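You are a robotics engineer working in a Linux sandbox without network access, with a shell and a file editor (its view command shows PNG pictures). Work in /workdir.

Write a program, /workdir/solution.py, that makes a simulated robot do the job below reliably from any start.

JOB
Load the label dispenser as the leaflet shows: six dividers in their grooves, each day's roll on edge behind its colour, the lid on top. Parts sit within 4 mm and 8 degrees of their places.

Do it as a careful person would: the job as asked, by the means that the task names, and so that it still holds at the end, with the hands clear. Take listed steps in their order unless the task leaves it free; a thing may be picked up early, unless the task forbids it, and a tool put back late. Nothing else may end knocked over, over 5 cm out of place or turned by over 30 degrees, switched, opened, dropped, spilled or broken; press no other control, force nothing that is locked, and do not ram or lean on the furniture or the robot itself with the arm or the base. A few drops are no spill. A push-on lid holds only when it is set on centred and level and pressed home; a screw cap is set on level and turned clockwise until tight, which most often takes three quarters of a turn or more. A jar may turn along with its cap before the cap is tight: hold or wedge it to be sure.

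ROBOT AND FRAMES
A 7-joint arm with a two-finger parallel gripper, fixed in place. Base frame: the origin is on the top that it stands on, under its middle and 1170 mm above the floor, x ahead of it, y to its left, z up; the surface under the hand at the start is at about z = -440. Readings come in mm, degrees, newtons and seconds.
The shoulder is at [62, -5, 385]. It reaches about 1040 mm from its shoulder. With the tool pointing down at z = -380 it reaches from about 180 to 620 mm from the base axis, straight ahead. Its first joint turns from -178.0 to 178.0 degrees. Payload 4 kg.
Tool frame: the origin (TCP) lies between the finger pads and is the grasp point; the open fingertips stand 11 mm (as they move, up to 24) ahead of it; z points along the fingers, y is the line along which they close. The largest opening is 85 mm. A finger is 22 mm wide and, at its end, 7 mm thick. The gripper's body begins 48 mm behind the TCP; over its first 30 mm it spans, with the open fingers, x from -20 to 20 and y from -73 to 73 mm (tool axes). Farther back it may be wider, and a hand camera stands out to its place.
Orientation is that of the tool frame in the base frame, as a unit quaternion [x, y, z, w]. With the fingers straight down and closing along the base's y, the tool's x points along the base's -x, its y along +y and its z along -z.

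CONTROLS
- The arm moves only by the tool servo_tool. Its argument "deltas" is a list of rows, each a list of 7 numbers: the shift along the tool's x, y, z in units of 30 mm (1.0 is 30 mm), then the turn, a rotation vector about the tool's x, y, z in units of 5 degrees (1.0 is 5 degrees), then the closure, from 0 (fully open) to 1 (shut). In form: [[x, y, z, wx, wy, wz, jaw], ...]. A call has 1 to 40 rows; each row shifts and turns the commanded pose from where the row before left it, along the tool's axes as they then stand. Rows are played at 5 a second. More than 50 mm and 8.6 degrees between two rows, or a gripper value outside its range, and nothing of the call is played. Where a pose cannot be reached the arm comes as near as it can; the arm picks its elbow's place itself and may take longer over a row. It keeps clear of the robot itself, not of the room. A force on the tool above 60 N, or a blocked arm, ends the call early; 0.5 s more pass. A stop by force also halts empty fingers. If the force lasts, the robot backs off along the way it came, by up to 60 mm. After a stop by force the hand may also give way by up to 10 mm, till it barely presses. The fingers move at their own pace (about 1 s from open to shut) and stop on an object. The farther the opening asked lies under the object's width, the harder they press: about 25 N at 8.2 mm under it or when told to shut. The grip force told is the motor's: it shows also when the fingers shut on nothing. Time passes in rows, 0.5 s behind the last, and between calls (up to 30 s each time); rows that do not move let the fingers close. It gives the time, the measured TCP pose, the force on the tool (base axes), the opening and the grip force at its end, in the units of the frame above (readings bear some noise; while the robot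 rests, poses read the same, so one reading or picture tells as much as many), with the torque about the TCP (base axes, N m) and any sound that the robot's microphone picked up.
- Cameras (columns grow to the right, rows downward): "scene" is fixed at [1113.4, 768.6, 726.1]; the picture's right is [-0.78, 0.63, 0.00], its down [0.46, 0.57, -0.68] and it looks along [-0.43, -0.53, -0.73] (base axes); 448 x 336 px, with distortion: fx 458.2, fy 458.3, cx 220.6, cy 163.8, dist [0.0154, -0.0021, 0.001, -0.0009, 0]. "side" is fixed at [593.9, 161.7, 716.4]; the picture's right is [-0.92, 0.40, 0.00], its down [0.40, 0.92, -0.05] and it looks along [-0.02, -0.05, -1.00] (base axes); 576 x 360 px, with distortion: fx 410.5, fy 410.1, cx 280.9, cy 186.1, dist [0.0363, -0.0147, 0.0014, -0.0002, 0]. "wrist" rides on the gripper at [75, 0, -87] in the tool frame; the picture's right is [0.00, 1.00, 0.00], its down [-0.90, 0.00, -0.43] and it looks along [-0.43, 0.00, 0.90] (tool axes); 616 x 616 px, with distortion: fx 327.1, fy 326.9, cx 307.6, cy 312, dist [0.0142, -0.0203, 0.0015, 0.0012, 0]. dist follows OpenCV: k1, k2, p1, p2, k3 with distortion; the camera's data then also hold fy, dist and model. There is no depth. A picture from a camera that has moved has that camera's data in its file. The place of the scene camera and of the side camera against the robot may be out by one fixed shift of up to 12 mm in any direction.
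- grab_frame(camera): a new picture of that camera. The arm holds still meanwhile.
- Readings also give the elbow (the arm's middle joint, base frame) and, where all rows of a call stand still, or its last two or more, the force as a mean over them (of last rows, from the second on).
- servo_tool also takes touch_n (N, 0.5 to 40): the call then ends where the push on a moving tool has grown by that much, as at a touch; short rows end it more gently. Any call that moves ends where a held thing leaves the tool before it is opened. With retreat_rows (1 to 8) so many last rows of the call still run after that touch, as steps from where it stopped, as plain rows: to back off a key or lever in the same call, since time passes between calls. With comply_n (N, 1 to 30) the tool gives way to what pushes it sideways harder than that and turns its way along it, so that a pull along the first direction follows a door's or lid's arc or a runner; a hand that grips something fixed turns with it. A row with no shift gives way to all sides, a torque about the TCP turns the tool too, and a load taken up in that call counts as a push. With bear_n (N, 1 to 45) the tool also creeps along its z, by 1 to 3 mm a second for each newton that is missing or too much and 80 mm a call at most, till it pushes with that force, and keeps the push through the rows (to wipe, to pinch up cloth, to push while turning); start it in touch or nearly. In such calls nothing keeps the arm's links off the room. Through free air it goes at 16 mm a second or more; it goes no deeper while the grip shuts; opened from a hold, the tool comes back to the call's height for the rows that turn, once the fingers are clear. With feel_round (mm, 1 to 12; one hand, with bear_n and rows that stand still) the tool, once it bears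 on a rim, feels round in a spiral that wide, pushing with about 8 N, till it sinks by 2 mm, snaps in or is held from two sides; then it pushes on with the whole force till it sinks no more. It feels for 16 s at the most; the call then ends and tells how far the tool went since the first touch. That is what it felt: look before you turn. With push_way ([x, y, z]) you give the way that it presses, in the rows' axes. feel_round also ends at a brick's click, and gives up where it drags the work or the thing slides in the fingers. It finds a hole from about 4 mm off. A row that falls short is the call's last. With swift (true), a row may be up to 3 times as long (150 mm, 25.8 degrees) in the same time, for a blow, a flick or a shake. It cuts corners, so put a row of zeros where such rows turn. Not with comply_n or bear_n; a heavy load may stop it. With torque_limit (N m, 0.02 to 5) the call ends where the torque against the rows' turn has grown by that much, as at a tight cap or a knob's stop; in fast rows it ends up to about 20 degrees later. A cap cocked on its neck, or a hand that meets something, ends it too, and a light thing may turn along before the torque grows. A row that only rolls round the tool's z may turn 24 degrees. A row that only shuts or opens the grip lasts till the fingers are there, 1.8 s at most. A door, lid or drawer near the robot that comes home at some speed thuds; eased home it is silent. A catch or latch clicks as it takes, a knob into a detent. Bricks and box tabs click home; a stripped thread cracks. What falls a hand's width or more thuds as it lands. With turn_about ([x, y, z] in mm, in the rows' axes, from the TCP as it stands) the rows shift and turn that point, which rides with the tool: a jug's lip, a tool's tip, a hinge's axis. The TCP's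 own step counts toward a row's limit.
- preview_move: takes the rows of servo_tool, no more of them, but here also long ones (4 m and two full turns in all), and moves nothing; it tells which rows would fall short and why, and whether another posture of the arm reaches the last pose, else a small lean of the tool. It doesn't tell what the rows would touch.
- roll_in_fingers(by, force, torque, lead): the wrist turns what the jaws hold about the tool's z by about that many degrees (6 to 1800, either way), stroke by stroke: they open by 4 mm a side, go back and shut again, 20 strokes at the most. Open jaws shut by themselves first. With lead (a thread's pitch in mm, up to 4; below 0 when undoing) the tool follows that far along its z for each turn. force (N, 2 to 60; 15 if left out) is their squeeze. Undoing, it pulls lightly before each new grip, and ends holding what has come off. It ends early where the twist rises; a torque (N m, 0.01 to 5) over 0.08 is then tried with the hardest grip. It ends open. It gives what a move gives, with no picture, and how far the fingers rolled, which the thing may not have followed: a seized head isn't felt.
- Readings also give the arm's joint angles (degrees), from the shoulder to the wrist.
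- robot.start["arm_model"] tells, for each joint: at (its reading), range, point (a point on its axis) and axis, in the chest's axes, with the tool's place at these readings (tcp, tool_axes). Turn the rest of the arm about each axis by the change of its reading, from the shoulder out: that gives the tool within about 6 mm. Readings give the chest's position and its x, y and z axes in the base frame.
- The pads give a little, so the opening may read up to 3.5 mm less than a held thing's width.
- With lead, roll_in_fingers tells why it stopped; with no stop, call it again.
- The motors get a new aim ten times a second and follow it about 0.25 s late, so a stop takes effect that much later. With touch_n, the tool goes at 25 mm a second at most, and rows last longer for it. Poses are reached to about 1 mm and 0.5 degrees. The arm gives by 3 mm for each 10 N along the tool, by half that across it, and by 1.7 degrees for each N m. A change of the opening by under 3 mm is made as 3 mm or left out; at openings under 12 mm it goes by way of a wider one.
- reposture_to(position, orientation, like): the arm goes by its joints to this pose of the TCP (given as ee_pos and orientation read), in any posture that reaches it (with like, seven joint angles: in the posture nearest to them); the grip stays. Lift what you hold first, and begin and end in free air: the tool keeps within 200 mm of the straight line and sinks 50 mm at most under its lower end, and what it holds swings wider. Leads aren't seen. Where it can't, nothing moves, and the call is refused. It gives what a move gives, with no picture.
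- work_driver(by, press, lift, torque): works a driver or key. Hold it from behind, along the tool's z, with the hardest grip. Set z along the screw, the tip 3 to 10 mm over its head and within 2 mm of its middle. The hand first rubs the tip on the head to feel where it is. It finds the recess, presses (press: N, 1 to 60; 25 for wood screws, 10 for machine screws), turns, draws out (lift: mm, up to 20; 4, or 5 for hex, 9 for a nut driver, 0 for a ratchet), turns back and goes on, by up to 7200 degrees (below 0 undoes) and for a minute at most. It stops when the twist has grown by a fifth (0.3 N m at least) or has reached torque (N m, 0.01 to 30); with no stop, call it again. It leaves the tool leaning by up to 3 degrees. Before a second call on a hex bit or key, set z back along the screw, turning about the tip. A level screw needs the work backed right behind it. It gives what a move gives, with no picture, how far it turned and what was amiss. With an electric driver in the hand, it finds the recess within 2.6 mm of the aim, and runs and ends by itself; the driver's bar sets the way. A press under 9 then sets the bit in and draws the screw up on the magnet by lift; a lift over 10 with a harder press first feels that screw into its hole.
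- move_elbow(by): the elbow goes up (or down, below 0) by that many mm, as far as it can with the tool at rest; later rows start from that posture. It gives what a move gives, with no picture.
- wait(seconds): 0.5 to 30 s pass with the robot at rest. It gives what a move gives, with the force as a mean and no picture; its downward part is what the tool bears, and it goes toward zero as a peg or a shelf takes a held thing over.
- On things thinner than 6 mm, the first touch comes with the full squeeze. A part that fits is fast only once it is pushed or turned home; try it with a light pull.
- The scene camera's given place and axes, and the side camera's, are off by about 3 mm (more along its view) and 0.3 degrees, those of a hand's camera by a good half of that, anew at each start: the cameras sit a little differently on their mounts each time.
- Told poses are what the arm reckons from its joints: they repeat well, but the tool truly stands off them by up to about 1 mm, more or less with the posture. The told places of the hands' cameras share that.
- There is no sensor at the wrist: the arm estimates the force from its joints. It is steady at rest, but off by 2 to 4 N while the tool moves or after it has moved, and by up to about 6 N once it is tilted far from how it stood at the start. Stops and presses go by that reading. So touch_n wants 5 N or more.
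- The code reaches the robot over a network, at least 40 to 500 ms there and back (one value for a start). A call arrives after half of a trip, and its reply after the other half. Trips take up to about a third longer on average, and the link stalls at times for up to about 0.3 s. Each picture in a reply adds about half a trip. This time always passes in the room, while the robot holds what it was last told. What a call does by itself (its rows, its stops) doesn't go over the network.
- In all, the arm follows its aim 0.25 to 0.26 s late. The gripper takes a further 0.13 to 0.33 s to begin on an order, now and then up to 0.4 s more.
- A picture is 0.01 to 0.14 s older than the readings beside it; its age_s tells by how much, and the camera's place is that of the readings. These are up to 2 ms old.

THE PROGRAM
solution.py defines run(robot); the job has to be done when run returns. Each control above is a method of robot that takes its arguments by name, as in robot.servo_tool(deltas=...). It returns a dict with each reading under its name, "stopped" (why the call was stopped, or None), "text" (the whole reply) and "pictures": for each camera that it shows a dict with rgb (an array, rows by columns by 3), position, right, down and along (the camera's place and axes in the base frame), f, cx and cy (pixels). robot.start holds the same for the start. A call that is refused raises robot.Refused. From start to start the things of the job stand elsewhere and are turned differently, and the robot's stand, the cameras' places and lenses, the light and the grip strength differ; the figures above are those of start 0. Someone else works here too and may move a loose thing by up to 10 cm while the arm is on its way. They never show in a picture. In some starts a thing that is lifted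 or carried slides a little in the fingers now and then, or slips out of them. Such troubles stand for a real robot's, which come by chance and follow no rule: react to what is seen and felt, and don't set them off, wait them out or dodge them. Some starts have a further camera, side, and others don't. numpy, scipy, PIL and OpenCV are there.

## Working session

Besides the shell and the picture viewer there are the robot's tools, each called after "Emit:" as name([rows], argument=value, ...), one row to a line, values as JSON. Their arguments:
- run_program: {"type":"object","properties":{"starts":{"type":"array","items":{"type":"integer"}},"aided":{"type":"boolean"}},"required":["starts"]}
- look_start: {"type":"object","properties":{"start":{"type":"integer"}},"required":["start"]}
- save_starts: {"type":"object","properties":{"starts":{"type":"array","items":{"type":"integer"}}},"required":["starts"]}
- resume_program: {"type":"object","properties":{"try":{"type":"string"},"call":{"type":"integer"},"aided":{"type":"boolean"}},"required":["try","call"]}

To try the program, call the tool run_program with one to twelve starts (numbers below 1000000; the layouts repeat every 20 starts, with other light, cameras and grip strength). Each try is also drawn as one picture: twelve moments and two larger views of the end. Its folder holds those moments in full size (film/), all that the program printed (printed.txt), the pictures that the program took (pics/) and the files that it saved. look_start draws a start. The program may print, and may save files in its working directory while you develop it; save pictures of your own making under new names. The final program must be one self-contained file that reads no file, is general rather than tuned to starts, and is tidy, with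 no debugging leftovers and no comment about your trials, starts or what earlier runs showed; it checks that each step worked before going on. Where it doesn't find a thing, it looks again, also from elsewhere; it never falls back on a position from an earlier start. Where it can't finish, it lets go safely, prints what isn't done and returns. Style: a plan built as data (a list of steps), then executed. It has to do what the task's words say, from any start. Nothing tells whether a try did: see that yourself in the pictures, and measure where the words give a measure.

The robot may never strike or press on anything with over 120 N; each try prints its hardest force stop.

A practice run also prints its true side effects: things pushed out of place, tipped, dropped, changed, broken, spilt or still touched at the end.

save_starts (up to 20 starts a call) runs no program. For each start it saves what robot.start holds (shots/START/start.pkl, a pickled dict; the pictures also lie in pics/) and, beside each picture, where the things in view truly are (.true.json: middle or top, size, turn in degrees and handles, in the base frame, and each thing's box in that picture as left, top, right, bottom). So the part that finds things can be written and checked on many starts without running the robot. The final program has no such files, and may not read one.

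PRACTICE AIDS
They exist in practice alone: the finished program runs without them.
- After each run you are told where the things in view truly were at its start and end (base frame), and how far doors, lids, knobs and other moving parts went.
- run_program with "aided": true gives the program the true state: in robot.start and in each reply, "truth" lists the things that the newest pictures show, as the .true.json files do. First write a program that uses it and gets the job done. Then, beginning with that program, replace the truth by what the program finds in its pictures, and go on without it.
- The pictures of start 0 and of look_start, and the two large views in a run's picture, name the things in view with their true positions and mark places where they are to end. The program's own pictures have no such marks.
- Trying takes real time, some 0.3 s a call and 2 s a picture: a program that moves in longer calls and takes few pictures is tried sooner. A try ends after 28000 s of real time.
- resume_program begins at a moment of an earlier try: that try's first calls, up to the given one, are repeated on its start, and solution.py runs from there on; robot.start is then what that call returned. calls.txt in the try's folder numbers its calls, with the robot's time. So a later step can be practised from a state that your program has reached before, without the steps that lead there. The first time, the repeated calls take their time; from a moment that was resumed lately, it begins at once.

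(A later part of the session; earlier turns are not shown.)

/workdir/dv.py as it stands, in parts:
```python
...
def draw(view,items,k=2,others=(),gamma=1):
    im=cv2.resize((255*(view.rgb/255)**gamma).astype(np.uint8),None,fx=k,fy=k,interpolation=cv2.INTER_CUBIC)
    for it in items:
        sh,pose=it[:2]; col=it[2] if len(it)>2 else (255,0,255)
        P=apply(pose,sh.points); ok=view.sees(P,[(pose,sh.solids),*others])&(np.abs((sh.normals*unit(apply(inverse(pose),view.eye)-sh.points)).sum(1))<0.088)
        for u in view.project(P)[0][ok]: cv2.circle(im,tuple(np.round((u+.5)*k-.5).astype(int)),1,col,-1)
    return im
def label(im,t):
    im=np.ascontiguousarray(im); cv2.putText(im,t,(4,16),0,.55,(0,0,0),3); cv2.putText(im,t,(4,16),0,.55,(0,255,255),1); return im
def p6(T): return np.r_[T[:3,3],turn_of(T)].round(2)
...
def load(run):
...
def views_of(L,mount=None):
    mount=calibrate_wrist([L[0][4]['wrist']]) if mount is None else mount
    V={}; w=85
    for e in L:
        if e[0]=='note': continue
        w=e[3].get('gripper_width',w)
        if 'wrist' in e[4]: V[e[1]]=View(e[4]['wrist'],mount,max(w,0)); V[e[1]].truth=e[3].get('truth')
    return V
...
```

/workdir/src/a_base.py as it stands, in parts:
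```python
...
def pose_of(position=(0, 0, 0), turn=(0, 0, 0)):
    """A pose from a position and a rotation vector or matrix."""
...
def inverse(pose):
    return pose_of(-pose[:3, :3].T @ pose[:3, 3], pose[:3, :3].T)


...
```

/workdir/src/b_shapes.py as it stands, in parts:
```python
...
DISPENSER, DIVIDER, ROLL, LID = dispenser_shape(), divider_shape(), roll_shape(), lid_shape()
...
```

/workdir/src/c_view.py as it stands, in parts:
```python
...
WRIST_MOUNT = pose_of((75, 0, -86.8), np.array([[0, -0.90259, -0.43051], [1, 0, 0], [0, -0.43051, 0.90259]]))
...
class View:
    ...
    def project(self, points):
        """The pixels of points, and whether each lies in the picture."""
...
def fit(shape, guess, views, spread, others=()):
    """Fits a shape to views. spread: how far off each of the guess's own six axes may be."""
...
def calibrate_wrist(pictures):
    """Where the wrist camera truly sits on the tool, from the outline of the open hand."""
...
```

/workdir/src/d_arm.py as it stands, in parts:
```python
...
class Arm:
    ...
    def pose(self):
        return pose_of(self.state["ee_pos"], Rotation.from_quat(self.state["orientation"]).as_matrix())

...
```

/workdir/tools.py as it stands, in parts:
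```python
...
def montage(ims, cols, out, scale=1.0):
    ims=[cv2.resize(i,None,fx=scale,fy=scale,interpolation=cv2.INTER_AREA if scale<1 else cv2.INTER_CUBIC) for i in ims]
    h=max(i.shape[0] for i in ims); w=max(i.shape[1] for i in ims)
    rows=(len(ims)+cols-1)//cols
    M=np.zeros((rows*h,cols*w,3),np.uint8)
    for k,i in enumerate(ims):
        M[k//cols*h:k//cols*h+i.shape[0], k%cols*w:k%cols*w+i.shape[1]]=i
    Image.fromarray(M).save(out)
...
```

```bash
cd /workdir && python lg.py 032/118 0 112 | grep -v " sighting " | cut -c1-210; python lg.py 032/118 945 1012 | cut -c1-210; python - <<'P'
from dv import *
ims=[]
for d in sorted(glob.glob('runs/032*')):
    L=pickle.load(open(d+'/log.pkl','rb')); p=dict(L[0][4]['wrist']); p['rgb']=cv2.imdecode(p['rgb'],1)
    m=calibrate_wrist([p]); print(d,p6(inverse(WRIST_MOUNT)@m))
P
```

```text
0 step find the dispenser
6 first -420.17 <0.39 n708 [179.3, 391.8, -411.3, -91.2]>
10 first -420.17 <0.82 n678 [625.6, 77.0, -432.6, 83.0]>
14 second <0.55 n750 [630.4, 66.7, -447.0, 82.9]>
14 step read the colour strip
16 strip fit <0.57 n1443 [631.1, 68.1, -442.2, 82.8]>
16 strip [[111, 80, 54] [133, 81, 15] [113, 35, 13] [76, 39, 12] [56, 65, 16] [178, 71, 23] [69, 44, 18]] 0.77
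16 step find the rolls
16 guess tray <0.79 n1427 [533.6, -156.0, -441.8, 90.1]>
20 find tray <0.72 n1427 [533.1, -155.7, -441.3, 90.2]>
20 rolls [[251, 171, 79] [96, 82, 69] [252, 251, 51] [153, 250, 174] [127, 218, 249] [251, 236, 65] [241, 98, 84]] [[621.2, -183.4, -407.8, 0.0, 0.0, 90.2] [621.1, -127.4, -407.8, 0.0, 0.0, 90.2] [533.3, -211.7
20 week 0.93
20 step find the lid
20 guess lid <0.72 n279 [472.0, 60.9, -442.3, 84.5]>
24 find lid <0.66 n275 [471.3, 61.2, -442.5, 85.0]>
24 step find the dividers
24 guess rack <0.69 n859 [489.6, 319.0, -442.4, 106.8]>
28 find rack <0.44 n1177 [489.3, 318.8, -441.9, 106.7]>
28 guess rack <0.45 n1155 [490.5, 317.6, -442.0, 107.1]>
32 find rack <0.49 n1157 [489.5, 318.1, -441.9, 106.7]>
32 step stand divider 1 in its groove
34 track rack <0.64 n905 [489.2, 319.2, -442.3, 106.6]> <0.62 n905 [489.1, 319.3, -442.5, 106.6]>
36 track rack <0.71 n781 [489.3, 319.1, -442.0, 106.6]> <0.71 n780 [489.4, 319.1, -441.9, 106.6]>
36 part divider <0.72 n283 [512.9, 240.1, -405.9, 106.6]>
38 down 0.87
39 gripped 2.70
44 held divider [0.0, 0.1, -24.8, 0.2, 0.0, -0.0] [621.3, -11.8, -341.0, 0.1, 0.5, 82.8] [0.0, 0.1, -24.8, 0.2, 0.0, -0.0]
44 track dispenser <0.62 n666 [630.8, 68.2, -442.1, 82.9]> <0.61 n665 [630.8, 68.2, -442.0, 82.9]>
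44 refine <0.62 n665 [630.8, 68.2, -442.0, 82.9]>
47 held divider [0.0, -0.6, -2.5, -0.2, 0.0, 0.0] [622.1, -11.4, -347.6, -0.5, -0.2, 82.8] [0.0, -0.6, -2.5, -0.2, 0.0, 0.0]
47 track dispenser <0.66 n621 [631.2, 68.4, -441.9, 82.8]> <0.67 n621 [631.2, 68.4, -441.9, 82.8]>
47 refine <0.67 n621 [631.2, 68.4, -441.9, 82.8]>
49 seat divider [0 0] 22.44 [-0.50 1.50 0.20]
52 held divider [-0.0, -1.0, 0.0, 0.0, 0.0, 0.0] [620.0, -11.5, -367.1, 0.3, 0.6, 82.8] [-0.0, -1.0, 0.0, 0.0, 0.0, 0.0]
52 track dispenser <0.63 n576 [631.1, 68.0, -441.7, 82.8]> <0.63 n576 [631.1, 68.0, -441.6, 82.8]>
52 refine <0.63 n576 [631.1, 68.0, -441.6, 82.8]>
54 seat divider [0 1.10] 6.78 [-1.20 1.10 1.20]
57 held divider [0.0, 0.0, -6.0, 0.0, 0.0, 0.0] [622.0, -12.1, -375.1, -0.3, 0.3, 82.8] [0.0, 0.0, -6.0, 0.0, 0.0, 0.0]
57 track dispenser <0.63 n566 [631.3, 68.1, -441.5, 83.0]> <0.63 n565 [631.2, 68.1, -441.6, 82.9]>
57 refine <0.63 n565 [631.3, 68.1, -441.5, 82.9]>
59 seat divider [0 -1.10] 18.50 [-0.80 0.30 0.40]
62 held divider [0.0, 0.0, -6.0, 0.0, 0.0, 0.0] [619.6, -11.3, -368.4, 0.3, 0.3, 82.8] [-0.0, -0.0, -6.8, 0.0, 0.0, 0.0]
62 track dispenser <0.67 n596 [631.2, 67.9, -441.6, 82.9]> <0.66 n597 [631.1, 67.9, -441.9, 82.9]>
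62 refine <0.67 n596 [631.2, 67.9, -441.7, 82.9]>
64 seat divider [0 2.20] 17.70 [-1.00 1.70 0.10]
67 held divider [-0.0, -0.6, -0.2, -0.2, 0.0, 0.0] [625.3, -12.7, -362.8, 0.2, -0.4, 82.8] [-0.0, -0.6, -0.2, -0.2, 0.0, 0.0]
67 track dispenser <0.62 n588 [631.7, 67.9, -441.4, 83.0]> <0.62 n589 [631.6, 67.9, -441.5, 82.8]>
67 refine <0.61 n588 [631.7, 67.9, -441.3, 82.9]>
69 seat divider [0 -2.20] 23.91 [-1.00 0.60 1.90]
72 held divider [0.0, 0.2, -5.8, 0.8, 0.0, -0.0] [621.1, -11.2, -374.0, 1.0, 0.8, 82.8] [0.0, 0.2, -5.8, 0.8, 0.0, -0.0]
72 track dispenser <0.64 n575 [631.3, 67.8, -441.5, 83.1]> <0.64 n576 [631.1, 67.8, -441.8, 83.0]>
72 refine <0.64 n576 [631.3, 67.8, -441.6, 83.1]>
74 seat divider [0.90 0] 17.89 [0.00 1.40 1.50]
77 held divider [0.0, -1.1, -0.2, -0.2, 0.0, 0.0] [622.0, -12.9, -363.7, -0.7, -0.7, 83.3] [0.0, -1.1, -0.2, -0.2, 0.0, 0.0]
77 track dispenser <0.63 n582 [631.1, 68.1, -441.4, 82.9]> <0.63 n582 [631.1, 68.1, -441.5, 82.9]>
77 refine <0.63 n582 [631.1, 68.1, -441.4, 82.9]>
79 seat divider [-0.90 0] 24.05 [-0.20 1.00 2.30]
82 held divider [0.0, 0.0, -5.8, 0.0, 0.0, 0.0] [619.2, -10.3, -374.2, 0.2, 0.2, 82.8] [0.0, 0.0, -5.8, 0.0, 0.0, 0.0]
82 track dispenser <0.63 n580 [631.4, 67.9, -441.6, 83.0]> <0.63 n580 [631.4, 67.9, -441.8, 83.0]>
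82 refine <0.63 n580 [631.4, 67.9, -441.6, 83.0]>
84 seat divider [0.90 1.10] 18.46 [-1.00 0.90 1.50]
87 held divider [0.0, 0.0, -5.8, 0.0, 0.0, 0.0] [623.3, -10.7, -369.4, -0.0, -0.2, 83.1] [-0.0, 0.1, -5.5, 0.2, 0.0, -0.0]
87 track dispenser <0.64 n591 [631.3, 68.0, -441.5, 82.8]> <0.64 n592 [631.2, 68.0, -441.6, 82.9]>
87 refine <0.64 n591 [631.3, 68.0, -441.5, 82.8]>
89 seat divider [0.90 -1.10] 18.09 [-0.30 1.80 0.40]
92 held divider [0.0, 0.0, -5.8, 0.0, 0.0, 0.0] [619.8, -12.1, -369.2, -0.1, 0.3, 82.6] [-0.0, -0.1, -6.0, -0.2, 0.0, 0.0]
92 track dispenser <0.65 n584 [631.2, 68.1, -441.4, 82.9]> <0.65 n585 [631.1, 68.0, -441.5, 82.9]>
92 refine <0.65 n585 [631.2, 68.0, -441.4, 82.9]>
94 seat divider [-0.90 1.10] 18.28 [-0.80 1.20 0.70]
97 held divider [0.0, 0.0, -5.8, 0.0, 0.0, 0.0] [623.4, -13.3, -368.9, 0.3, 0.1, 83.1] [0.0, -0.2, -5.7, -0.5, 0.0, 0.0]
97 track dispenser <0.63 n586 [631.5, 68.0, -441.5, 82.9]> <0.63 n586 [631.2, 68.0, -441.9, 82.9]>
97 refine <0.64 n586 [631.4, 68.0, -441.6, 82.9]>
99 seat divider [-0.90 -1.10] 18.66 [1.10 0.70 0.10]
102 held divider [0.0, 0.0, -5.8, 0.0, 0.0, 0.0] [618.8, -10.7, -369.5, -0.3, 0.1, 82.5] [0.0, -0.2, -5.7, -0.5, 0.0, 0.0]
102 track dispenser <0.62 n594 [631.1, 67.8, -441.8, 82.9]> <0.62 n594 [631.1, 67.8, -441.9, 82.9]>
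102 refine <0.62 n595 [631.1, 67.8, -441.8, 82.9]>
104 seat divider [0.90 2.20] 1.67 [-1.20 0.90 0.60]
108 track dispenser <0.56 n879 [631.0, 67.7, -441.9, 82.8]> <0.55 n879 [631.0, 67.7, -441.9, 82.8]>
108 refine <0.61 n718 [631.0, 67.7, -441.9, 82.8]>
110 track dispenser <0.56 n747 [631.0, 68.1, -442.0, 82.9]> <0.57 n747 [631.0, 68.1, -442.2, 82.9]>
110 refine <0.61 n587 [631.0, 68.0, -442.1, 82.9]>
110 check divider <0.46 n319 [618.7, -11.1, -405.4, 82.8]> [-0.1, 2.4, 1.7, -1.1, -0.2, -0.1] [0.44 0.41] [621.1, -11.4, -407.1, 0.0, 0.0, 82.9]
110 TROUBLE the divider does not sit in its place
110 step stand divider 1 in its groove
945 track dispenser <0.60 n1495 [625.7, 64.8, -440.3, 83.5]> <0.60 n1495 [625.7, 64.8, -440.3, 83.5]>
945 refine <0.83 n315 [625.9, 64.7, -440.6, 83.5]>
945 check Sunday roll <0.79 n206 [636.8, 158.6, -409.5, 83.7]> [-1.5, -0.2, -1.5, 0.0, 3.6, 0.2] [0.74 0.58] [636.7, 160.1, -408.1, 0.0, 0.0, 83.5]
945 step put the lid on
947 track lid <0.88 n201 [471.9, 61.1, -442.4, 84.8]> <0.87 n200 [471.9, 61.4, -441.9, 84.8]>
949 track lid <0.18 n155 [463.4, 57.2, -442.1, 85.4]> <0.44 n164 [351.6, 103.9, -441.8, 90.5]>
954 guess lid <0.72 n279 [501.2, 53.6, -441.7, 85.1]>
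956 find lid <0.74 n274 [500.8, 53.7, -441.8, 85.1]>
956 TROUBLE the lid had to be looked for
956 step put the lid on
961 track lid <0.80 n200 [501.0, 54.3, -441.9, 85.2]> <0.80 n200 [501.0, 54.3, -441.8, 85.1]>
963 track lid <0.60 n156 [501.2, 53.2, -441.9, 85.0]> <0.59 n156 [501.0, 53.2, -441.8, 84.9]>
963 part lid <0.70 n367 [501.2, 53.6, -442.1, 85.3]>
965 down 0.89
966 gripped 14.10
969 hand fit <0.58 n112 [477.0, 82.8, -241.8, 84.1]>
969 held lid [1.6, 0.1, 2.2, 0.0, -1.7, 0.6] [477.0, 82.8, -241.8, 1.2, -1.1, 84.1] [1.6, 0.1, 2.2, 0.0, -1.7, 0.6]
969 track dispenser <0.55 n1567 [625.3, 64.7, -440.1, 83.6]> <0.54 n1526 [624.3, 64.8, -440.8, 84.0]>
969 refine <0.72 n189 [623.8, 64.8, -440.1, 83.9]>
972 hand fit <0.66 n123 [626.4, 62.8, -358.3, 83.0]>
972 held lid [0.4, -0.4, -5.1, -0.0, 0.0, -0.1] [626.4, 62.8, -358.3, -1.3, 1.6, 83.0] [0.4, -0.4, -5.1, -0.0, 0.0, -0.1]
974 seat lid [0 0] -1.39 [-1.10 -0.90 3.20]
980 check lid <0.69 n416 [626.5, 63.8, -384.2, 83.5]> [-0.8, -0.8, -3.7, 0.6, -0.5, -0.1] [0.65 0.67] [625.9, 64.7, -380.6, 0.0, 0.0, 83.5]
980 TROUBLE the lid does not sit in its place
980 step put the lid on
997 track dispenser <0.53 n7013 [626.4, 63.6, -441.9, 83.5]> <0.45 n7078 [625.2, 31.1, -441.8, 83.9]>
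997 track rack <0.64 n1503 [490.1, 317.3, -443.4, 106.7]> <0.63 n1503 [490.6, 316.8, -442.2, 106.7]>
997 track tray <0.64 n1864 [534.9, -155.9, -441.5, 90.1]> <0.64 n1864 [535.1, -155.9, -441.2, 90.1]>
1011 track dispenser <0.51 n6574 [625.8, 63.7, -441.3, 83.5]> <0.50 n6559 [625.8, 63.7, -441.2, 83.5]>
1011 track rack <0.69 n1067 [490.0, 317.9, -442.6, 106.7]> <0.70 n1058 [491.0, 316.9, -440.9, 106.7]>
1011 track tray <0.69 n1331 [533.6, -155.8, -441.2, 90.1]> <0.69 n1331 [533.7, -155.7, -441.0, 90.1]>
1011 TROUBLE the lid is not to be seen
1011 step put the lid on
runs/032_start118 [-1.64  0.64 -1.15 -0.07 -0.08  0.01]
runs/032_start122 [-1.02 -0.25  0.75  0.04 -0.05  0.12]
runs/032_start129 [-1.58 -0.49 -1.05 -0.   -0.    0.05]
runs/032_start132 [ 0.33 -0.89 -1.57 -0.01  0.09 -0.02]
runs/032_start134 [ 0.79  0.83  2.37 -0.01 -0.05  0.07]
runs/032_start135 [-0.17  1.7  -1.   -0.1  -0.03 -0.02]
runs/032_start136 [ 1.28  0.39 -1.72 -0.07  0.06 -0.05]
runs/032_start137 [-0.73  2.07  3.92 -0.04 -0.03 -0.04]
```

```bash
cd /workdir && python - <<'P'
from dv import *
L=load('runs/032_start118'); V=views_of(L)
ks=sorted(V); print(ks[:40]); print([k for k in ks if 940<k<1012])
pick=[0]+[k for k in ks if 30<k<50][:3]+[k for k in ks if 105<k<=110]+[k for k in ks if 950<k<=980][-6:]
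montage([label(draw(V[k],[],1),str(k)) for k in pick],4,'v/a.png',.75)
P
```

```text
[0, 6, 10, 14, 16, 20, 24, 28, 32, 34, 36, 44, 47, 52, 57, 62, 67, 72, 77, 82, 87, 92, 97, 102, 108, 110, 115, 119, 123, 127, 131, 133, 137, 141, 145, 147, 151, 155, 157, 159]
[943, 945, 947, 949, 954, 956, 961, 963, 969, 972, 978, 980, 985, 989, 993, 997, 1001, 1003, 1007, 1011]
```

View /workdir/v/a.png

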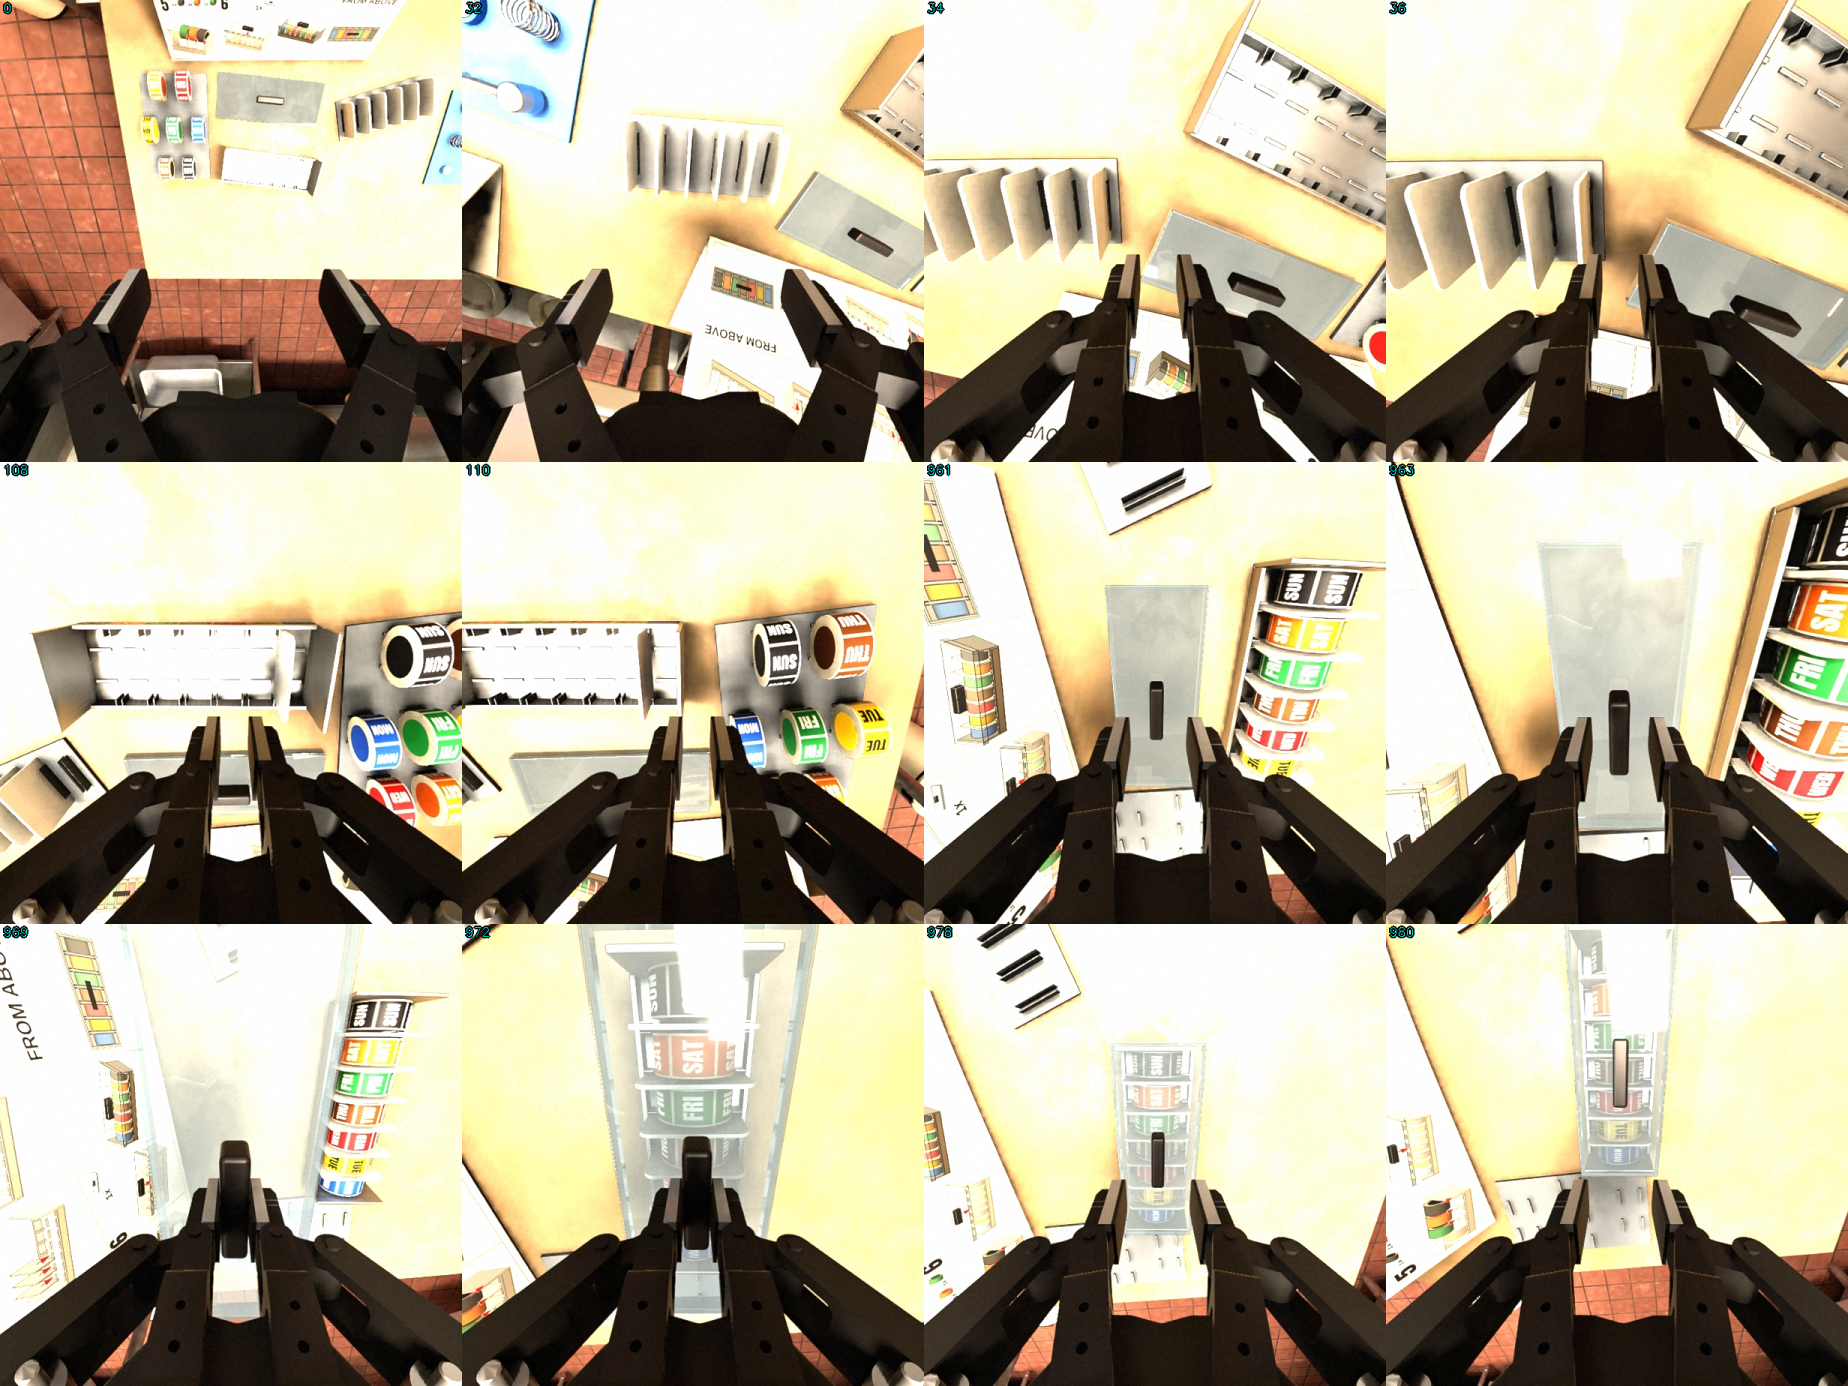

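Emit:
save_starts(starts=[200,201,202,203,204,205,206,207,208,209,210,211,212,213,214,215,216,217,218,219])

```text
shots/200: start.pkl, pics/000_scene.true.json, pics/000_wrist.true.json, pics/000_side.true.json
shots/201: start.pkl, pics/000_scene.true.json, pics/000_wrist.true.json, pics/000_side.true.json
shots/202: start.pkl, pics/000_scene.true.json, pics/000_wrist.true.json, pics/000_side.true.json
shots/203: start.pkl, pics/000_scene.true.json, pics/000_wrist.true.json, pics/000_side.true.json
shots/204: start.pkl, pics/000_scene.true.json, pics/000_wrist.true.json, pics/000_side.true.json
shots/205: start.pkl, pics/000_scene.true.json, pics/000_wrist.true.json, pics/000_side.true.json
shots/206: start.pkl, pics/000_scene.true.json, pics/000_wrist.true.json, pics/000_side.true.json
shots/207: start.pkl, pics/000_scene.true.json, pics/000_wrist.true.json, pics/000_side.true.json
shots/208: start.pkl, pics/000_scene.true.json, pics/000_wrist.true.json, pics/000_side.true.json
shots/209: start.pkl, pics/000_scene.true.json, pics/000_wrist.true.json, pics/000_side.true.json
shots/210: start.pkl, pics/000_scene.true.json, pics/000_wrist.true.json, pics/000_side.true.json
shots/211: start.pkl, pics/000_scene.true.json, pics/000_wrist.true.json, pics/000_side.true.json
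shots/212: start.pkl, pics/000_scene.true.json, pics/000_wrist.true.json, pics/000_side.true.json
shots/213: start.pkl, pics/000_scene.true.json, pics/000_wrist.true.json, pics/000_side.true.json
shots/214: start.pkl, pics/000_scene.true.json, pics/000_wrist.true.json, pics/000_side.true.json
shots/215: start.pkl, pics/000_scene.true.json, pics/000_wrist.true.json, pics/000_side.true.json
shots/216: start.pkl, pics/000_scene.true.json, pics/000_wrist.true.json, pics/000_side.true.json
shots/217: start.pkl, pics/000_scene.true.json, pics/000_wrist.true.json, pics/000_side.true.json
shots/218: start.pkl, pics/000_scene.true.json, pics/000_wrist.true.json, pics/000_side.true.json
shots/219: start.pkl, pics/000_scene.true.json, pics/000_wrist.true.json, pics/000_side.true.json
```

Emit:
save_starts(starts=[220,221,222,223,224,225,226,227,228,229,230,231,232,233,234,235,236,237,238,239])

```text
shots/220: start.pkl, pics/000_scene.true.json, pics/000_wrist.true.json, pics/000_side.true.json
shots/221: start.pkl, pics/000_scene.true.json, pics/000_wrist.true.json, pics/000_side.true.json
shots/222: start.pkl, pics/000_scene.true.json, pics/000_wrist.true.json, pics/000_side.true.json
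shots/223: start.pkl, pics/000_scene.true.json, pics/000_wrist.true.json, pics/000_side.true.json
shots/224: start.pkl, pics/000_scene.true.json, pics/000_wrist.true.json, pics/000_side.true.json
shots/225: start.pkl, pics/000_scene.true.json, pics/000_wrist.true.json, pics/000_side.true.json
shots/226: start.pkl, pics/000_scene.true.json, pics/000_wrist.true.json, pics/000_side.true.json
shots/227: start.pkl, pics/000_scene.true.json, pics/000_wrist.true.json, pics/000_side.true.json
shots/228: start.pkl, pics/000_scene.true.json, pics/000_wrist.true.json, pics/000_side.true.json
shots/229: start.pkl, pics/000_scene.true.json, pics/000_wrist.true.json, pics/000_side.true.json
shots/230: start.pkl, pics/000_scene.true.json, pics/000_wrist.true.json, pics/000_side.true.json
shots/231: start.pkl, pics/000_scene.true.json, pics/000_wrist.true.json, pics/000_side.true.json
shots/232: start.pkl, pics/000_scene.true.json, pics/000_wrist.true.json, pics/000_side.true.json
shots/233: start.pkl, pics/000_scene.true.json, pics/000_wrist.true.json, pics/000_side.true.json
shots/234: start.pkl, pics/000_scene.true.json, pics/000_wrist.true.json, pics/000_side.true.json
shots/235: start.pkl, pics/000_scene.true.json, pics/000_wrist.true.json, pics/000_side.true.json
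shots/236: start.pkl, pics/000_scene.true.json, pics/000_wrist.true.json, pics/000_side.true.json
shots/237: start.pkl, pics/000_scene.true.json, pics/000_wrist.true.json, pics/000_side.true.json
shots/238: start.pkl, pics/000_scene.true.json, pics/000_wrist.true.json, pics/000_side.true.json
shots/239: start.pkl, pics/000_scene.true.json, pics/000_wrist.true.json, pics/000_side.true.json
```

```bash
cd /workdir && python - <<'P'
import glob,cv2,numpy as np
out=[]
for f in glob.glob('shots/*/pics/*wrist.png')+glob.glob('runs/*/pics/000_wrist.png'):
    im=cv2.imread(f)[:330]
    s=f.split('/')[1].split('start')[-1]
    out.append((round(float((im.min(2)>235).mean()),3),round(float((im.max(2)>250).mean()),3),int(s)))
d={}
for a,b,s in out: d[s]=(a,b)
print(len(d)); print(sorted(((v,k) for k,v in d.items()),reverse=True)[:20])
P
python - <<'P'
from dv import *
L=load('runs/032_start118'); V=views_of(L)
for ks in ([10],[14],[16],[14,16],[34],[44],[47],[52],[108],[110],[108,110]):
    vs=[V[k] for k in ks]; row=[]
    for x in (622.5,624,625.5,627,629,631):
        f=fit(DISPENSER,pose_of((x,68.6,-441.8),83*Z),vs,(1,.7,.3,.05,.05,.4)); row.append(f'{f.pose[0,3]:.1f},{f.pose[1,3]:.1f}:{f.merit:.2f}')
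    print(ks,row)
ims=[]
for k in (108,16):
    for x in (626.5,631):
        f=fit(DISPENSER,pose_of((x,68.6,-441.8),83*Z),[V[k]],(1,.7,.3,.05,.05,.4))
        c=V[k].project(f.pose[:3,3][None]+[0,0,20])[0][0]*3
        im=draw(V[k],[(DISPENSER,f.pose)],3); y0=int(max(0,c[1]-230)); x0=int(max(0,c[0]-480)); ims.append(im[y0:y0+460,x0:x0+960])
Image.fromarray(np.vstack([np.hstack(ims[:2]),np.hstack(ims[2:])])).save('v/a.png')
P
```

```text
96
[((0.212, 0.212), 116), ((0.206, 0.609), 118), ((0.161, 0.089), 101), ((0.134, 0.15), 214), ((0.129, 0.176), 226), ((0.119, 0.108), 225), ((0.112, 0.228), 135), ((0.109, 0.077), 205), ((0.097, 0.159), 237), ((0.089, 0.117), 13), ((0.083, 0.071), 6), ((0.071, 0.075), 221), ((0.063, 0.062), 103), ((0.061, 0.05), 7), ((0.059, 0.107), 137), ((0.054, 0.052), 36), ((0.052, 0.087), 9), ((0.047, 0.048), 112), ((0.046, 0.07), 26), ((0.043, 0.05), 212)]
[10] ['626.7,69.9:0.76', '627.5,69.8:0.78', '627.8,69.8:0.79', '628.0,69.7:0.79', '628.4,69.7:0.79', '628.6,69.7:0.79']
[14] ['627.9,68.6:0.49', '630.8,68.3:0.55', '631.0,68.3:0.55', '631.1,68.2:0.55', '631.2,68.2:0.55', '631.3,68.2:0.54']
[16] ['628.3,68.3:0.54', '629.8,68.1:0.58', '630.2,68.1:0.62', '630.4,68.0:0.62', '630.7,68.0:0.61', '631.0,68.0:0.62']
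[14, 16] ['629.4,68.3:0.51', '630.8,68.1:0.58', '630.9,68.1:0.57', '631.0,68.1:0.57', '631.1,68.1:0.58', '631.2,68.1:0.58']
[34] ['624.3,69.7:0.54', '624.3,69.6:0.55', '627.6,69.2:0.80', '627.7,69.2:0.80', '627.8,69.1:0.79', '631.1,68.7:0.44']
[44] ['623.6,69.1:0.29', '627.6,68.5:0.54', '627.7,68.5:0.55', '627.8,68.5:0.55', '630.8,68.2:0.58', '630.9,68.2:0.59']
[47] ['624.1,69.2:0.34', '624.2,69.2:0.34', '627.7,68.8:0.63', '627.8,68.8:0.62', '628.5,68.6:0.59', '631.2,68.3:0.64']
[52] ['623.9,68.8:0.32', '624.0,68.8:0.33', '627.5,68.4:0.61', '627.5,68.4:0.61', '631.0,68.0:0.61', '631.1,68.0:0.61']
[108] ['625.2,68.4:0.30', '627.8,68.1:0.56', '627.8,68.1:0.56', '627.9,68.1:0.54', '628.0,68.1:0.54', '631.0,67.7:0.58']
[110] ['623.7,68.9:0.27', '625.7,69.0:0.30', '628.0,68.4:0.52', '628.3,68.2:0.48', '630.9,68.0:0.58', '631.0,68.0:0.57']
[108, 110] ['623.8,68.7:0.31', '623.8,68.7:0.31', '627.9,68.2:0.53', '628.0,68.2:0.53', '629.3,68.0:0.47', '631.0,67.8:0.56']
```

View /workdir/v/a.png

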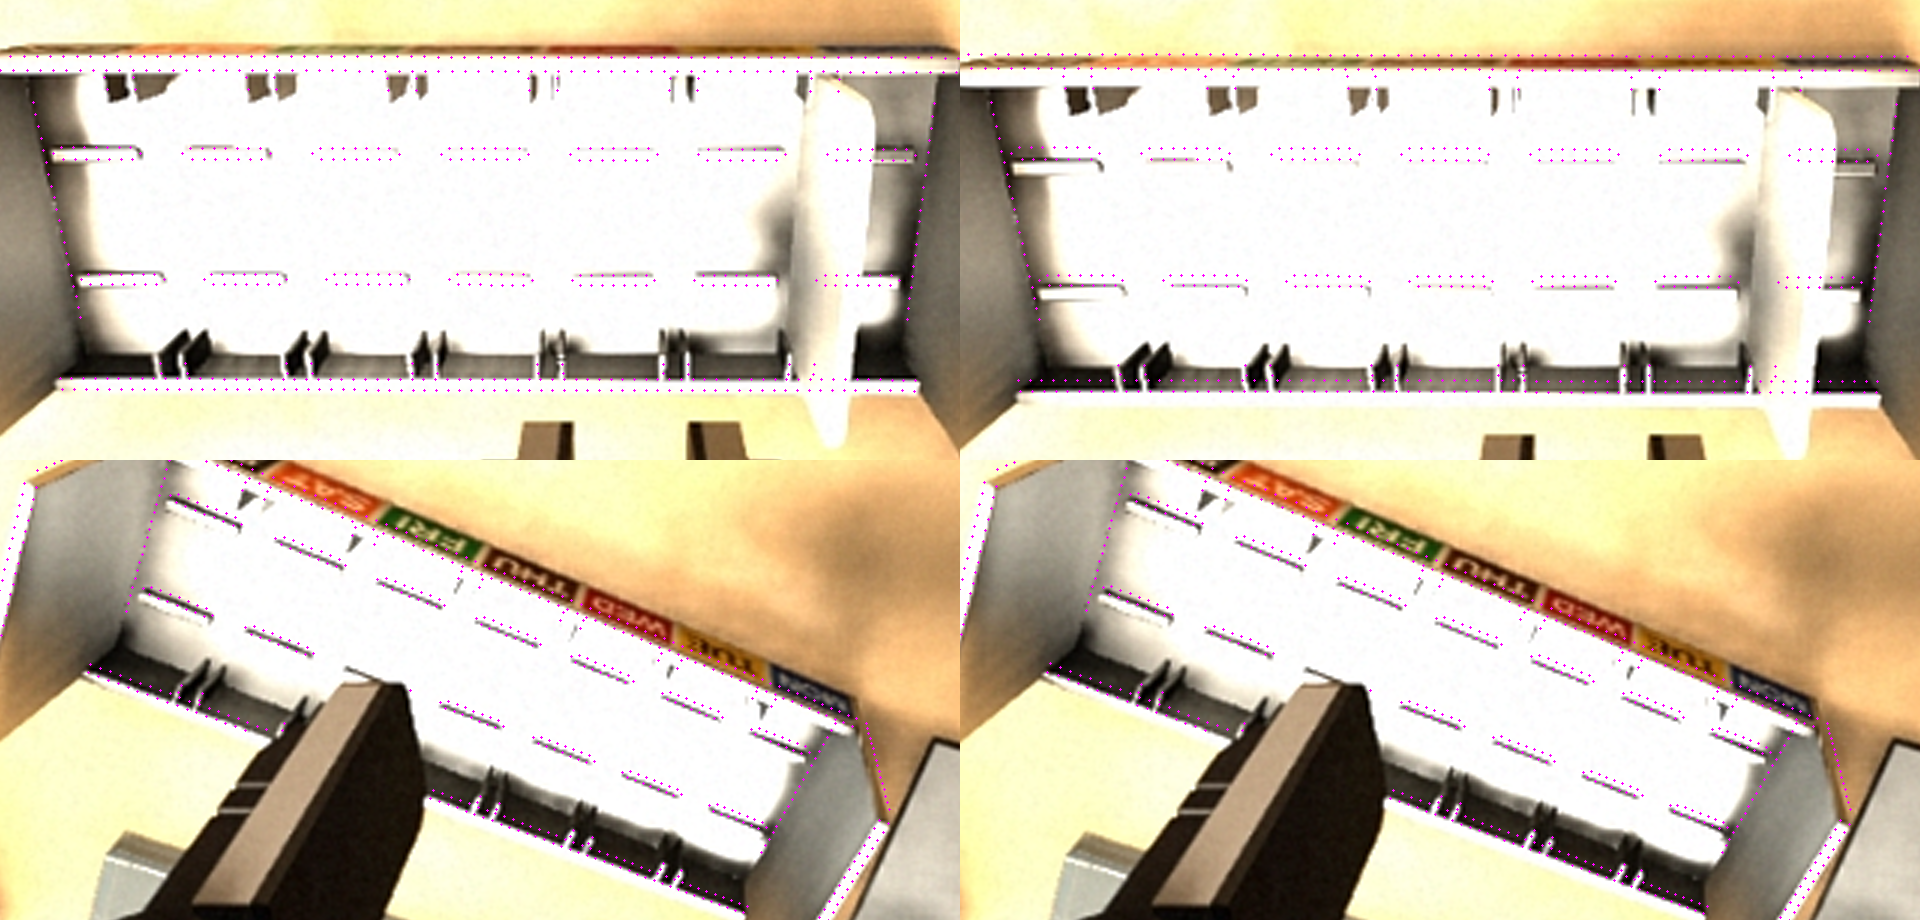

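```bash
cd /workdir && cat src/c_zzz_fallen.py | sed -n '1,260p'; sed -n 1,40p src/d_arm.py
```

```text
# ---------------------------------------------------------------------------- finding what has fallen

def tilts(step, most=90):
    """Turns that lean z all round by up to an angle, about step degrees apart."""
    rings = [(tilt, max(1, round(360 * np.sin(np.radians(tilt)) / step))) for tilt in np.arange(0, most + 1, step)]
    return [pose_of(turn=tilt * level(360 * k / count)) for tilt, count in rings for k in range(count)]


def bodies_of(things):
    return [(thing.pose, thing.shape.solids) for thing in things]


def outside(points, bodies):
    """How far each point lies outside the (pose, solids) bodies; below 0 if it lies in one."""
    distance = np.full(len(points), 1e3)
    for pose, solids in bodies:
        local = pose[:3, :3].T @ (points - pose[:3, 3]).T
        for normals, low, high in solids:
            along = normals @ local
            distance = np.minimum(distance, np.maximum(low[:, None] - along, along - high[:, None]).max(0))
    return distance


def edge_cells(shape, pose, view, bodies):
    """The direction, row and column of each of a shape's edge points that a view shows."""
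    points, tangents = apply(pose, shape.points), shape.tangents @ pose[:3, :3].T
    shown = view.sees(points, bodies) & on_outline(shape, pose, view)
    pixels = view.project(points[shown])[0]
    columns, rows = np.rint(pixels).astype(int).T
    return direction_index(view.project(points[shown] + tangents[shown])[0] - pixels), rows, columns


def unexplained_edges(view, things):
    """A picture's edges, sorted by their direction, without those of the given things."""
    maps = directed_edges(cv2.GaussianBlur(view.rgb, (0, 0), 0.7), 1.2)
    explained, bodies = np.zeros_like(maps), bodies_of(things)
    for thing in things:
        directions, rows, columns = edge_cells(thing.shape, thing.pose, view, bodies)
        for turn in (-1, 0, 1):
            explained[(directions + turn) % 12, rows, columns] = 1
    maps *= 1 - 0.85 * np.array([cv2.dilate(m, np.ones((5, 5))) for m in explained])
    maps = np.array([cv2.GaussianBlur(cv2.dilate(m, np.ones((3, 3))), (0, 0), 1.2) for m in maps])
    return maps - 0.8 * maps.mean(0)


class EdgeVolume:
    """How well several views bear out an unexplained edge, by its direction and its place over the table."""
    DIRECTIONS = np.array([tilt[:3, 2] for tilt in tilts(22.5)])

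    def __init__(self, views, things, centre, half, height, cell):
        self.cell, sides = cell, np.arange(-half, half, cell)
        grid = centre + np.stack(np.meshgrid(sides, sides, np.arange(0, height, cell), indexing="ij"), -1)
        points = grid.reshape(-1, 3)
        bodies = bodies_of(thing for thing in things if np.abs(thing.position - centre).max() < half + 130)
        total = np.zeros((len(self.DIRECTIONS), len(points)), np.float32)
        self.bodies, self.edges = bodies, [(view, unexplained_edges(view, things)) for view in views]
        for view, maps in self.edges:
            seen = view.sees(points, bodies)
            pixels = view.project(points[seen])[0]
            slopes = np.stack([view.project(points[seen] + axis)[0] - pixels for axis in (X, Y, Z)], -1)
            slopes = slopes.astype(np.float32)
            columns, rows = np.rint(pixels).astype(int).T
            total[:, ~seen] += 0.1
            for k, direction in enumerate(self.DIRECTIONS.astype(np.float32)):
                total[k, seen] += maps[direction_index(slopes @ direction), rows, columns]
        total[:, outside(points, bodies) < -1.5] = -len(views)
        self.worth = (total * (200 / len(views))).astype(np.int16).reshape(-1, *grid.shape[:3])
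        self.grid, self.remoteness = grid, (((grid - centre)[..., :2] / half) ** 2).sum(-1)

    def support(self, shape, pose):
        """How well the unexplained edges bear out a shape at a pose."""
        worth = []
        for view, maps in self.edges:
            worth += list(maps[edge_cells(shape, pose, view, [*self.bodies, (pose, shape.solids)])])
        return np.mean(worth)

    def candidates(self, sketch, turns, floor):
        """Yields poses of a sketch turned in the given ways: good matches near the middle and off the clutter first."""
        size = np.array(self.worth.shape[1:])
        best, best_turn = np.zeros(size, np.float32), np.zeros(size, int)
        for number, turn in enumerate(turns):
            points = apply(turn, sketch.points)
            cells = np.rint(points / self.cell).astype(int)
            directions = np.abs(apply(turn, sketch.tangents) @ self.DIRECTIONS.T).argmax(1)
            shown = np.flatnonzero(~hidden(points, 500 * Z, [(turn, sketch.solids)]))
            low = np.maximum(-cells.min(0), 0)
            high = np.maximum(size - cells.max(0), low)

            def window(cell):
                return tuple(map(slice, low + cell, high + cell))

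            total = np.zeros(high - low, np.int16)
            for k in shown:
                total += self.worth[directions[k]][window(cells[k])]
            better = total > best[window(0)] * len(shown)
            best[window(0)][better], best_turn[window(0)][better] = total[better] / len(shown), number
        best, given = best / 200 - 0.12 * self.remoteness - floor.clutter[floor.cells(self.grid)], []
        for cell in zip(*np.unravel_index(np.argsort(-best, axis=None)[:3000], size)):
            pose = shifted(turns[best_turn[cell]], self.grid[cell])
            points = apply(pose, sketch.points)
            if all(cdist(points, other).min(1).max() > 3 * self.cell for other in given):
                given.append(points)
                yield pose


@dataclass
class Sketch:
    """A part's main edges and the ways in which it may lie, for a search in a block with such cells."""
    shape: Shape
    turns: list
    cell: int
    spread: tuple


FLAT = pose_of(turn=90 * Y)
SKETCHES = {
    DIVIDER: Sketch(make_shape([(side * 37 * Y - 24 * Z, side * 37 * Y + 24 * Z, 1) for side in (-1, 1)]
                               + [(side * 29.5 * Z - 32 * Y, side * 29.5 * Z + 32 * Y, 1) for side in (-1, 1)], [], 7),
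                    [tilt @ pose_of(turn=spin * Z) @ FLAT for tilt in tilts(9) for spin in range(0, 180, 9)],
                    3, (2, 2, 2, 3, 3, 3)),
    ROLL: Sketch(make_shape([(x * X + r * upright(a), x * X + r * upright(a + 20), 1) for x in (-12.5, 12.5)
                             for r in (ROLL_RADIUS + 0.4, CORE_RADIUS) for a in range(0, 360, 20)], ROLL.solids, 99),
                 [tilt @ FLAT for tilt in tilts(9)], 3, (2, 2, 2, 0, 3, 3)),
    LID: Sketch(make_shape(rectangle(0, 0, 118.3, 45.7, LID_TOP)
                           + rectangle(0, 0, 29.5, 6.2, HANDLE_TOP - 0.8), [], 14),
                [tilt @ pose_of(turn=spin * Z) for tilt in tilts(6, 54) for spin in range(0, 180, 4)],
                5, (3, 3, 3, 3, 2, 2)),
}


def nearness(shape, pose, things, table):
    """Points on a shape and on the things round it, and how far each is from the other party."""
    own = apply(pose, shape.points)
    distances = cdist([thing.position for thing in things], own[::5]).min(1)
    near = [thing for thing, distance in zip(things, distances) if distance < thing.shape.radius + 25]
    theirs = np.vstack([np.zeros((0, 3))] + [apply(thing.pose, thing.shape.points) for thing in near])
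    theirs = theirs[theirs[:, 2] > own[:, 2].min() - 8]
    own = own[own[:, 2] < theirs[:, 2].max(initial=own[:, 2].min()) + 8]
    gaps = np.minimum(own[:, 2] - table, outside(own, bodies_of(near)))
    return np.vstack([own, theirs]), np.concatenate([gaps, outside(theirs, [(pose, shape.solids)])])


def rests(shape, pose, things, table, slack):
    """Whether a part at this pose would be borne by what it touches."""
    points, gaps = nearness(shape, pose, things, table)
    touching = points[gaps < slack] - pose[:3, 3]
    return len(touching) > 0 and min((touching @ level(a)).max() for a in range(0, 360, 15)) > -2 * slack


def pierced(shape, pose, things):
    """How many points of the holders would stand over a part at this pose."""
    points = np.vstack([apply(thing.pose, thing.shape.points) for thing in things if thing.shape not in SKETCHES])
    core = [(normals, low + np.minimum(3, (high - low) / 4), high - np.minimum(3, (high - low) / 4))
            for normals, low, high in shape.solids]
    return hidden(points, pose[:3, 3] - 1e4 * Z, [(pose, core)]).sum()


class FloorPlan:
    """Where the table is bare, and where something unknown covers it."""
    CELL, HALF = 6.0, 600.0

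    def __init__(self, views, things, centre):
        self.grid = ground_grid(centre, self.HALF, self.CELL)
        points, bodies = self.grid.reshape(-1, 3), bodies_of(things)
        gap = outside(points + 3 * Z, bodies)
        votes, explained = np.zeros(len(points)), np.zeros(len(points), bool)
        for view in views:
            image, seen = rectify(view, self.grid)
            logs, covered = np.log(image + 12).reshape(-1, 3), hidden(points, view.eye, bodies)
            shown = seen.ravel() & ~covered
            explained |= seen.ravel() & covered
            if (shown & (gap < 40)).sum() > 50:
                logs -= np.median(logs[shown & (gap < 40)], 0)
                votes += shown * np.where((logs.std(1) < 0.075) & (logs.mean(1) > -0.7), 1, -1)
        size, patch = self.grid.shape[:2], np.ones((5, 5))
        bare = binary_opening((votes > 0).reshape(size), patch)
        unknown = binary_opening(~bare & ~explained.reshape(size), patch)
        self.depth = self.CELL * distance_transform_edt(unknown)
        self.clutter = np.maximum(cv2.GaussianBlur(unknown * 1.0, (0, 0), 60 / self.CELL) - 0.25, 0)
        self.table = centre[2]

    def cells(self, points):
        cells = np.clip(np.rint((points - self.grid[0, 0]) / self.CELL).astype(int), 0, len(self.grid) - 1)
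        return cells[..., 1], cells[..., 0]

    def terrain(self, slope, things=()):
        """The heights of the given things, and of the unknown ones if these rise at such a slope.

        Those may be as high as a standing leaflet, or as the top that the robot stands on.
        """
        tops = np.full(self.depth.shape, -np.inf)
        for points in (apply(thing.pose, thing.shape.points) for thing in things):
            np.maximum.at(tops, self.cells(points), points[:, 2])
        unknown = np.minimum(self.table + slope * self.depth, max(self.table + 290, 0))
        return np.maximum(maximum_filter(tops, 3), np.where(self.depth > 0, unknown, -np.inf))

    def headroom(self, points, terrain):
        return (points[..., 2] - terrain[(..., *self.cells(points))]).min(-1)

    def room(self, things):
        """How far each cell is from the given things and from the unknown ones."""
        gap = outside(self.grid.reshape(-1, 3) + 3 * Z, bodies_of(things))
        return self.CELL * distance_transform_edt((self.depth == 0) & (gap > 0).reshape(self.depth.shape))


def sightings(shape, views, things, floor, centre, expected=(), wide=False):
    """(credit, pose) for where a part of this shape shows round a spot, the things known aside; the best first."""
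    sketch, table, bodies = SKETCHES[shape], centre[2], bodies_of(things)
    block_size = (450, 70, 5) if wide else (45 * sketch.cell, 30 + 32 * sketch.cell, sketch.cell)
    volume, ranked = EdgeVolume(views, things, centre, *block_size), []
    guesses = itertools.chain(expected, volume.candidates(sketch.shape, sketch.turns, floor))
    guesses = (guess for guess in guesses if rests(shape, guess, things, table, 6))
    for guess, flip in itertools.product(itertools.islice(guesses, 16), (0, 180) if shape is DIVIDER else (0,)):
        found = fit(shape, guess @ pose_of(turn=flip * X), views, sketch.spread, bodies)
        if found.merit > 0.8 * FOUND:
            pose = found.pose
            doubt = (0.03 * max(0, -2 - nearness(shape, pose, things, table)[1].min())
                     + 0.015 * min(pierced(shape, pose, things), 16)
                     + 0.1 * (not rests(shape, pose, things, table, 3))
                     + floor.clutter[floor.cells(pose[:3, 3])])
            ranked.append((found.merit + volume.support(shape, pose) - doubt, pose))
    return sorted(ranked, key=lambda pair: -pair[0])
# ---------------------------------------------------------------------------- the arm

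FULL_OPENING, WRIST_LENGTH, NEAREST, FARTHEST, MOST_TWIST = 85.0, 309.5, 262.0, 720.0, 165.0


def tool_pose(position, heading, lean=(0, 0, 0)):
    """The tool pointing down with its camera towards heading, then leaned by a rotation vector."""
    return pose_of(position, lean) @ pose_of(turn=heading * Z) @ pose_of(turn=180 * X)


def wrist_of(pose):
    return pose[..., :3, 3] - WRIST_LENGTH * pose[..., :3, 2]


def lean_of(pose):
    axis = np.cross(-Z, pose[:3, 2])
    sine = np.linalg.norm(axis) + 1e-12
    return axis / sine * np.degrees(np.arctan2(sine, -pose[2, 2]))


def lean_angle(pose):
    return np.degrees(np.arccos(np.clip(-pose[..., 2, 2], -1, 1)))


def heading_of(pose):
    """Where the camera's side of the tool would point if the lean were undone."""
    return bearing(pose[..., :3, 0] + pose[..., :3, 2] * pose[..., 2:3, 0] / (1 + 1e-9 - pose[..., 2:3, 2]))


def corner(side, other_side, opposite):
    """The angle between two sides of a triangle."""
    cosine = (side ** 2 + other_side ** 2 - opposite ** 2) / (2 * side * other_side)
    return np.degrees(np.arccos(np.clip(cosine, -1, 1)))


def rows_through(poses, opening):
    steps, jaw = [inverse(a) @ b for a, b in zip(poses, poses[1:])], 1 - opening / FULL_OPENING
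    return [[*map(float, step[:3, 3] / 30), *map(float, turn_of(step) / 5), jaw] for step in steps]
```

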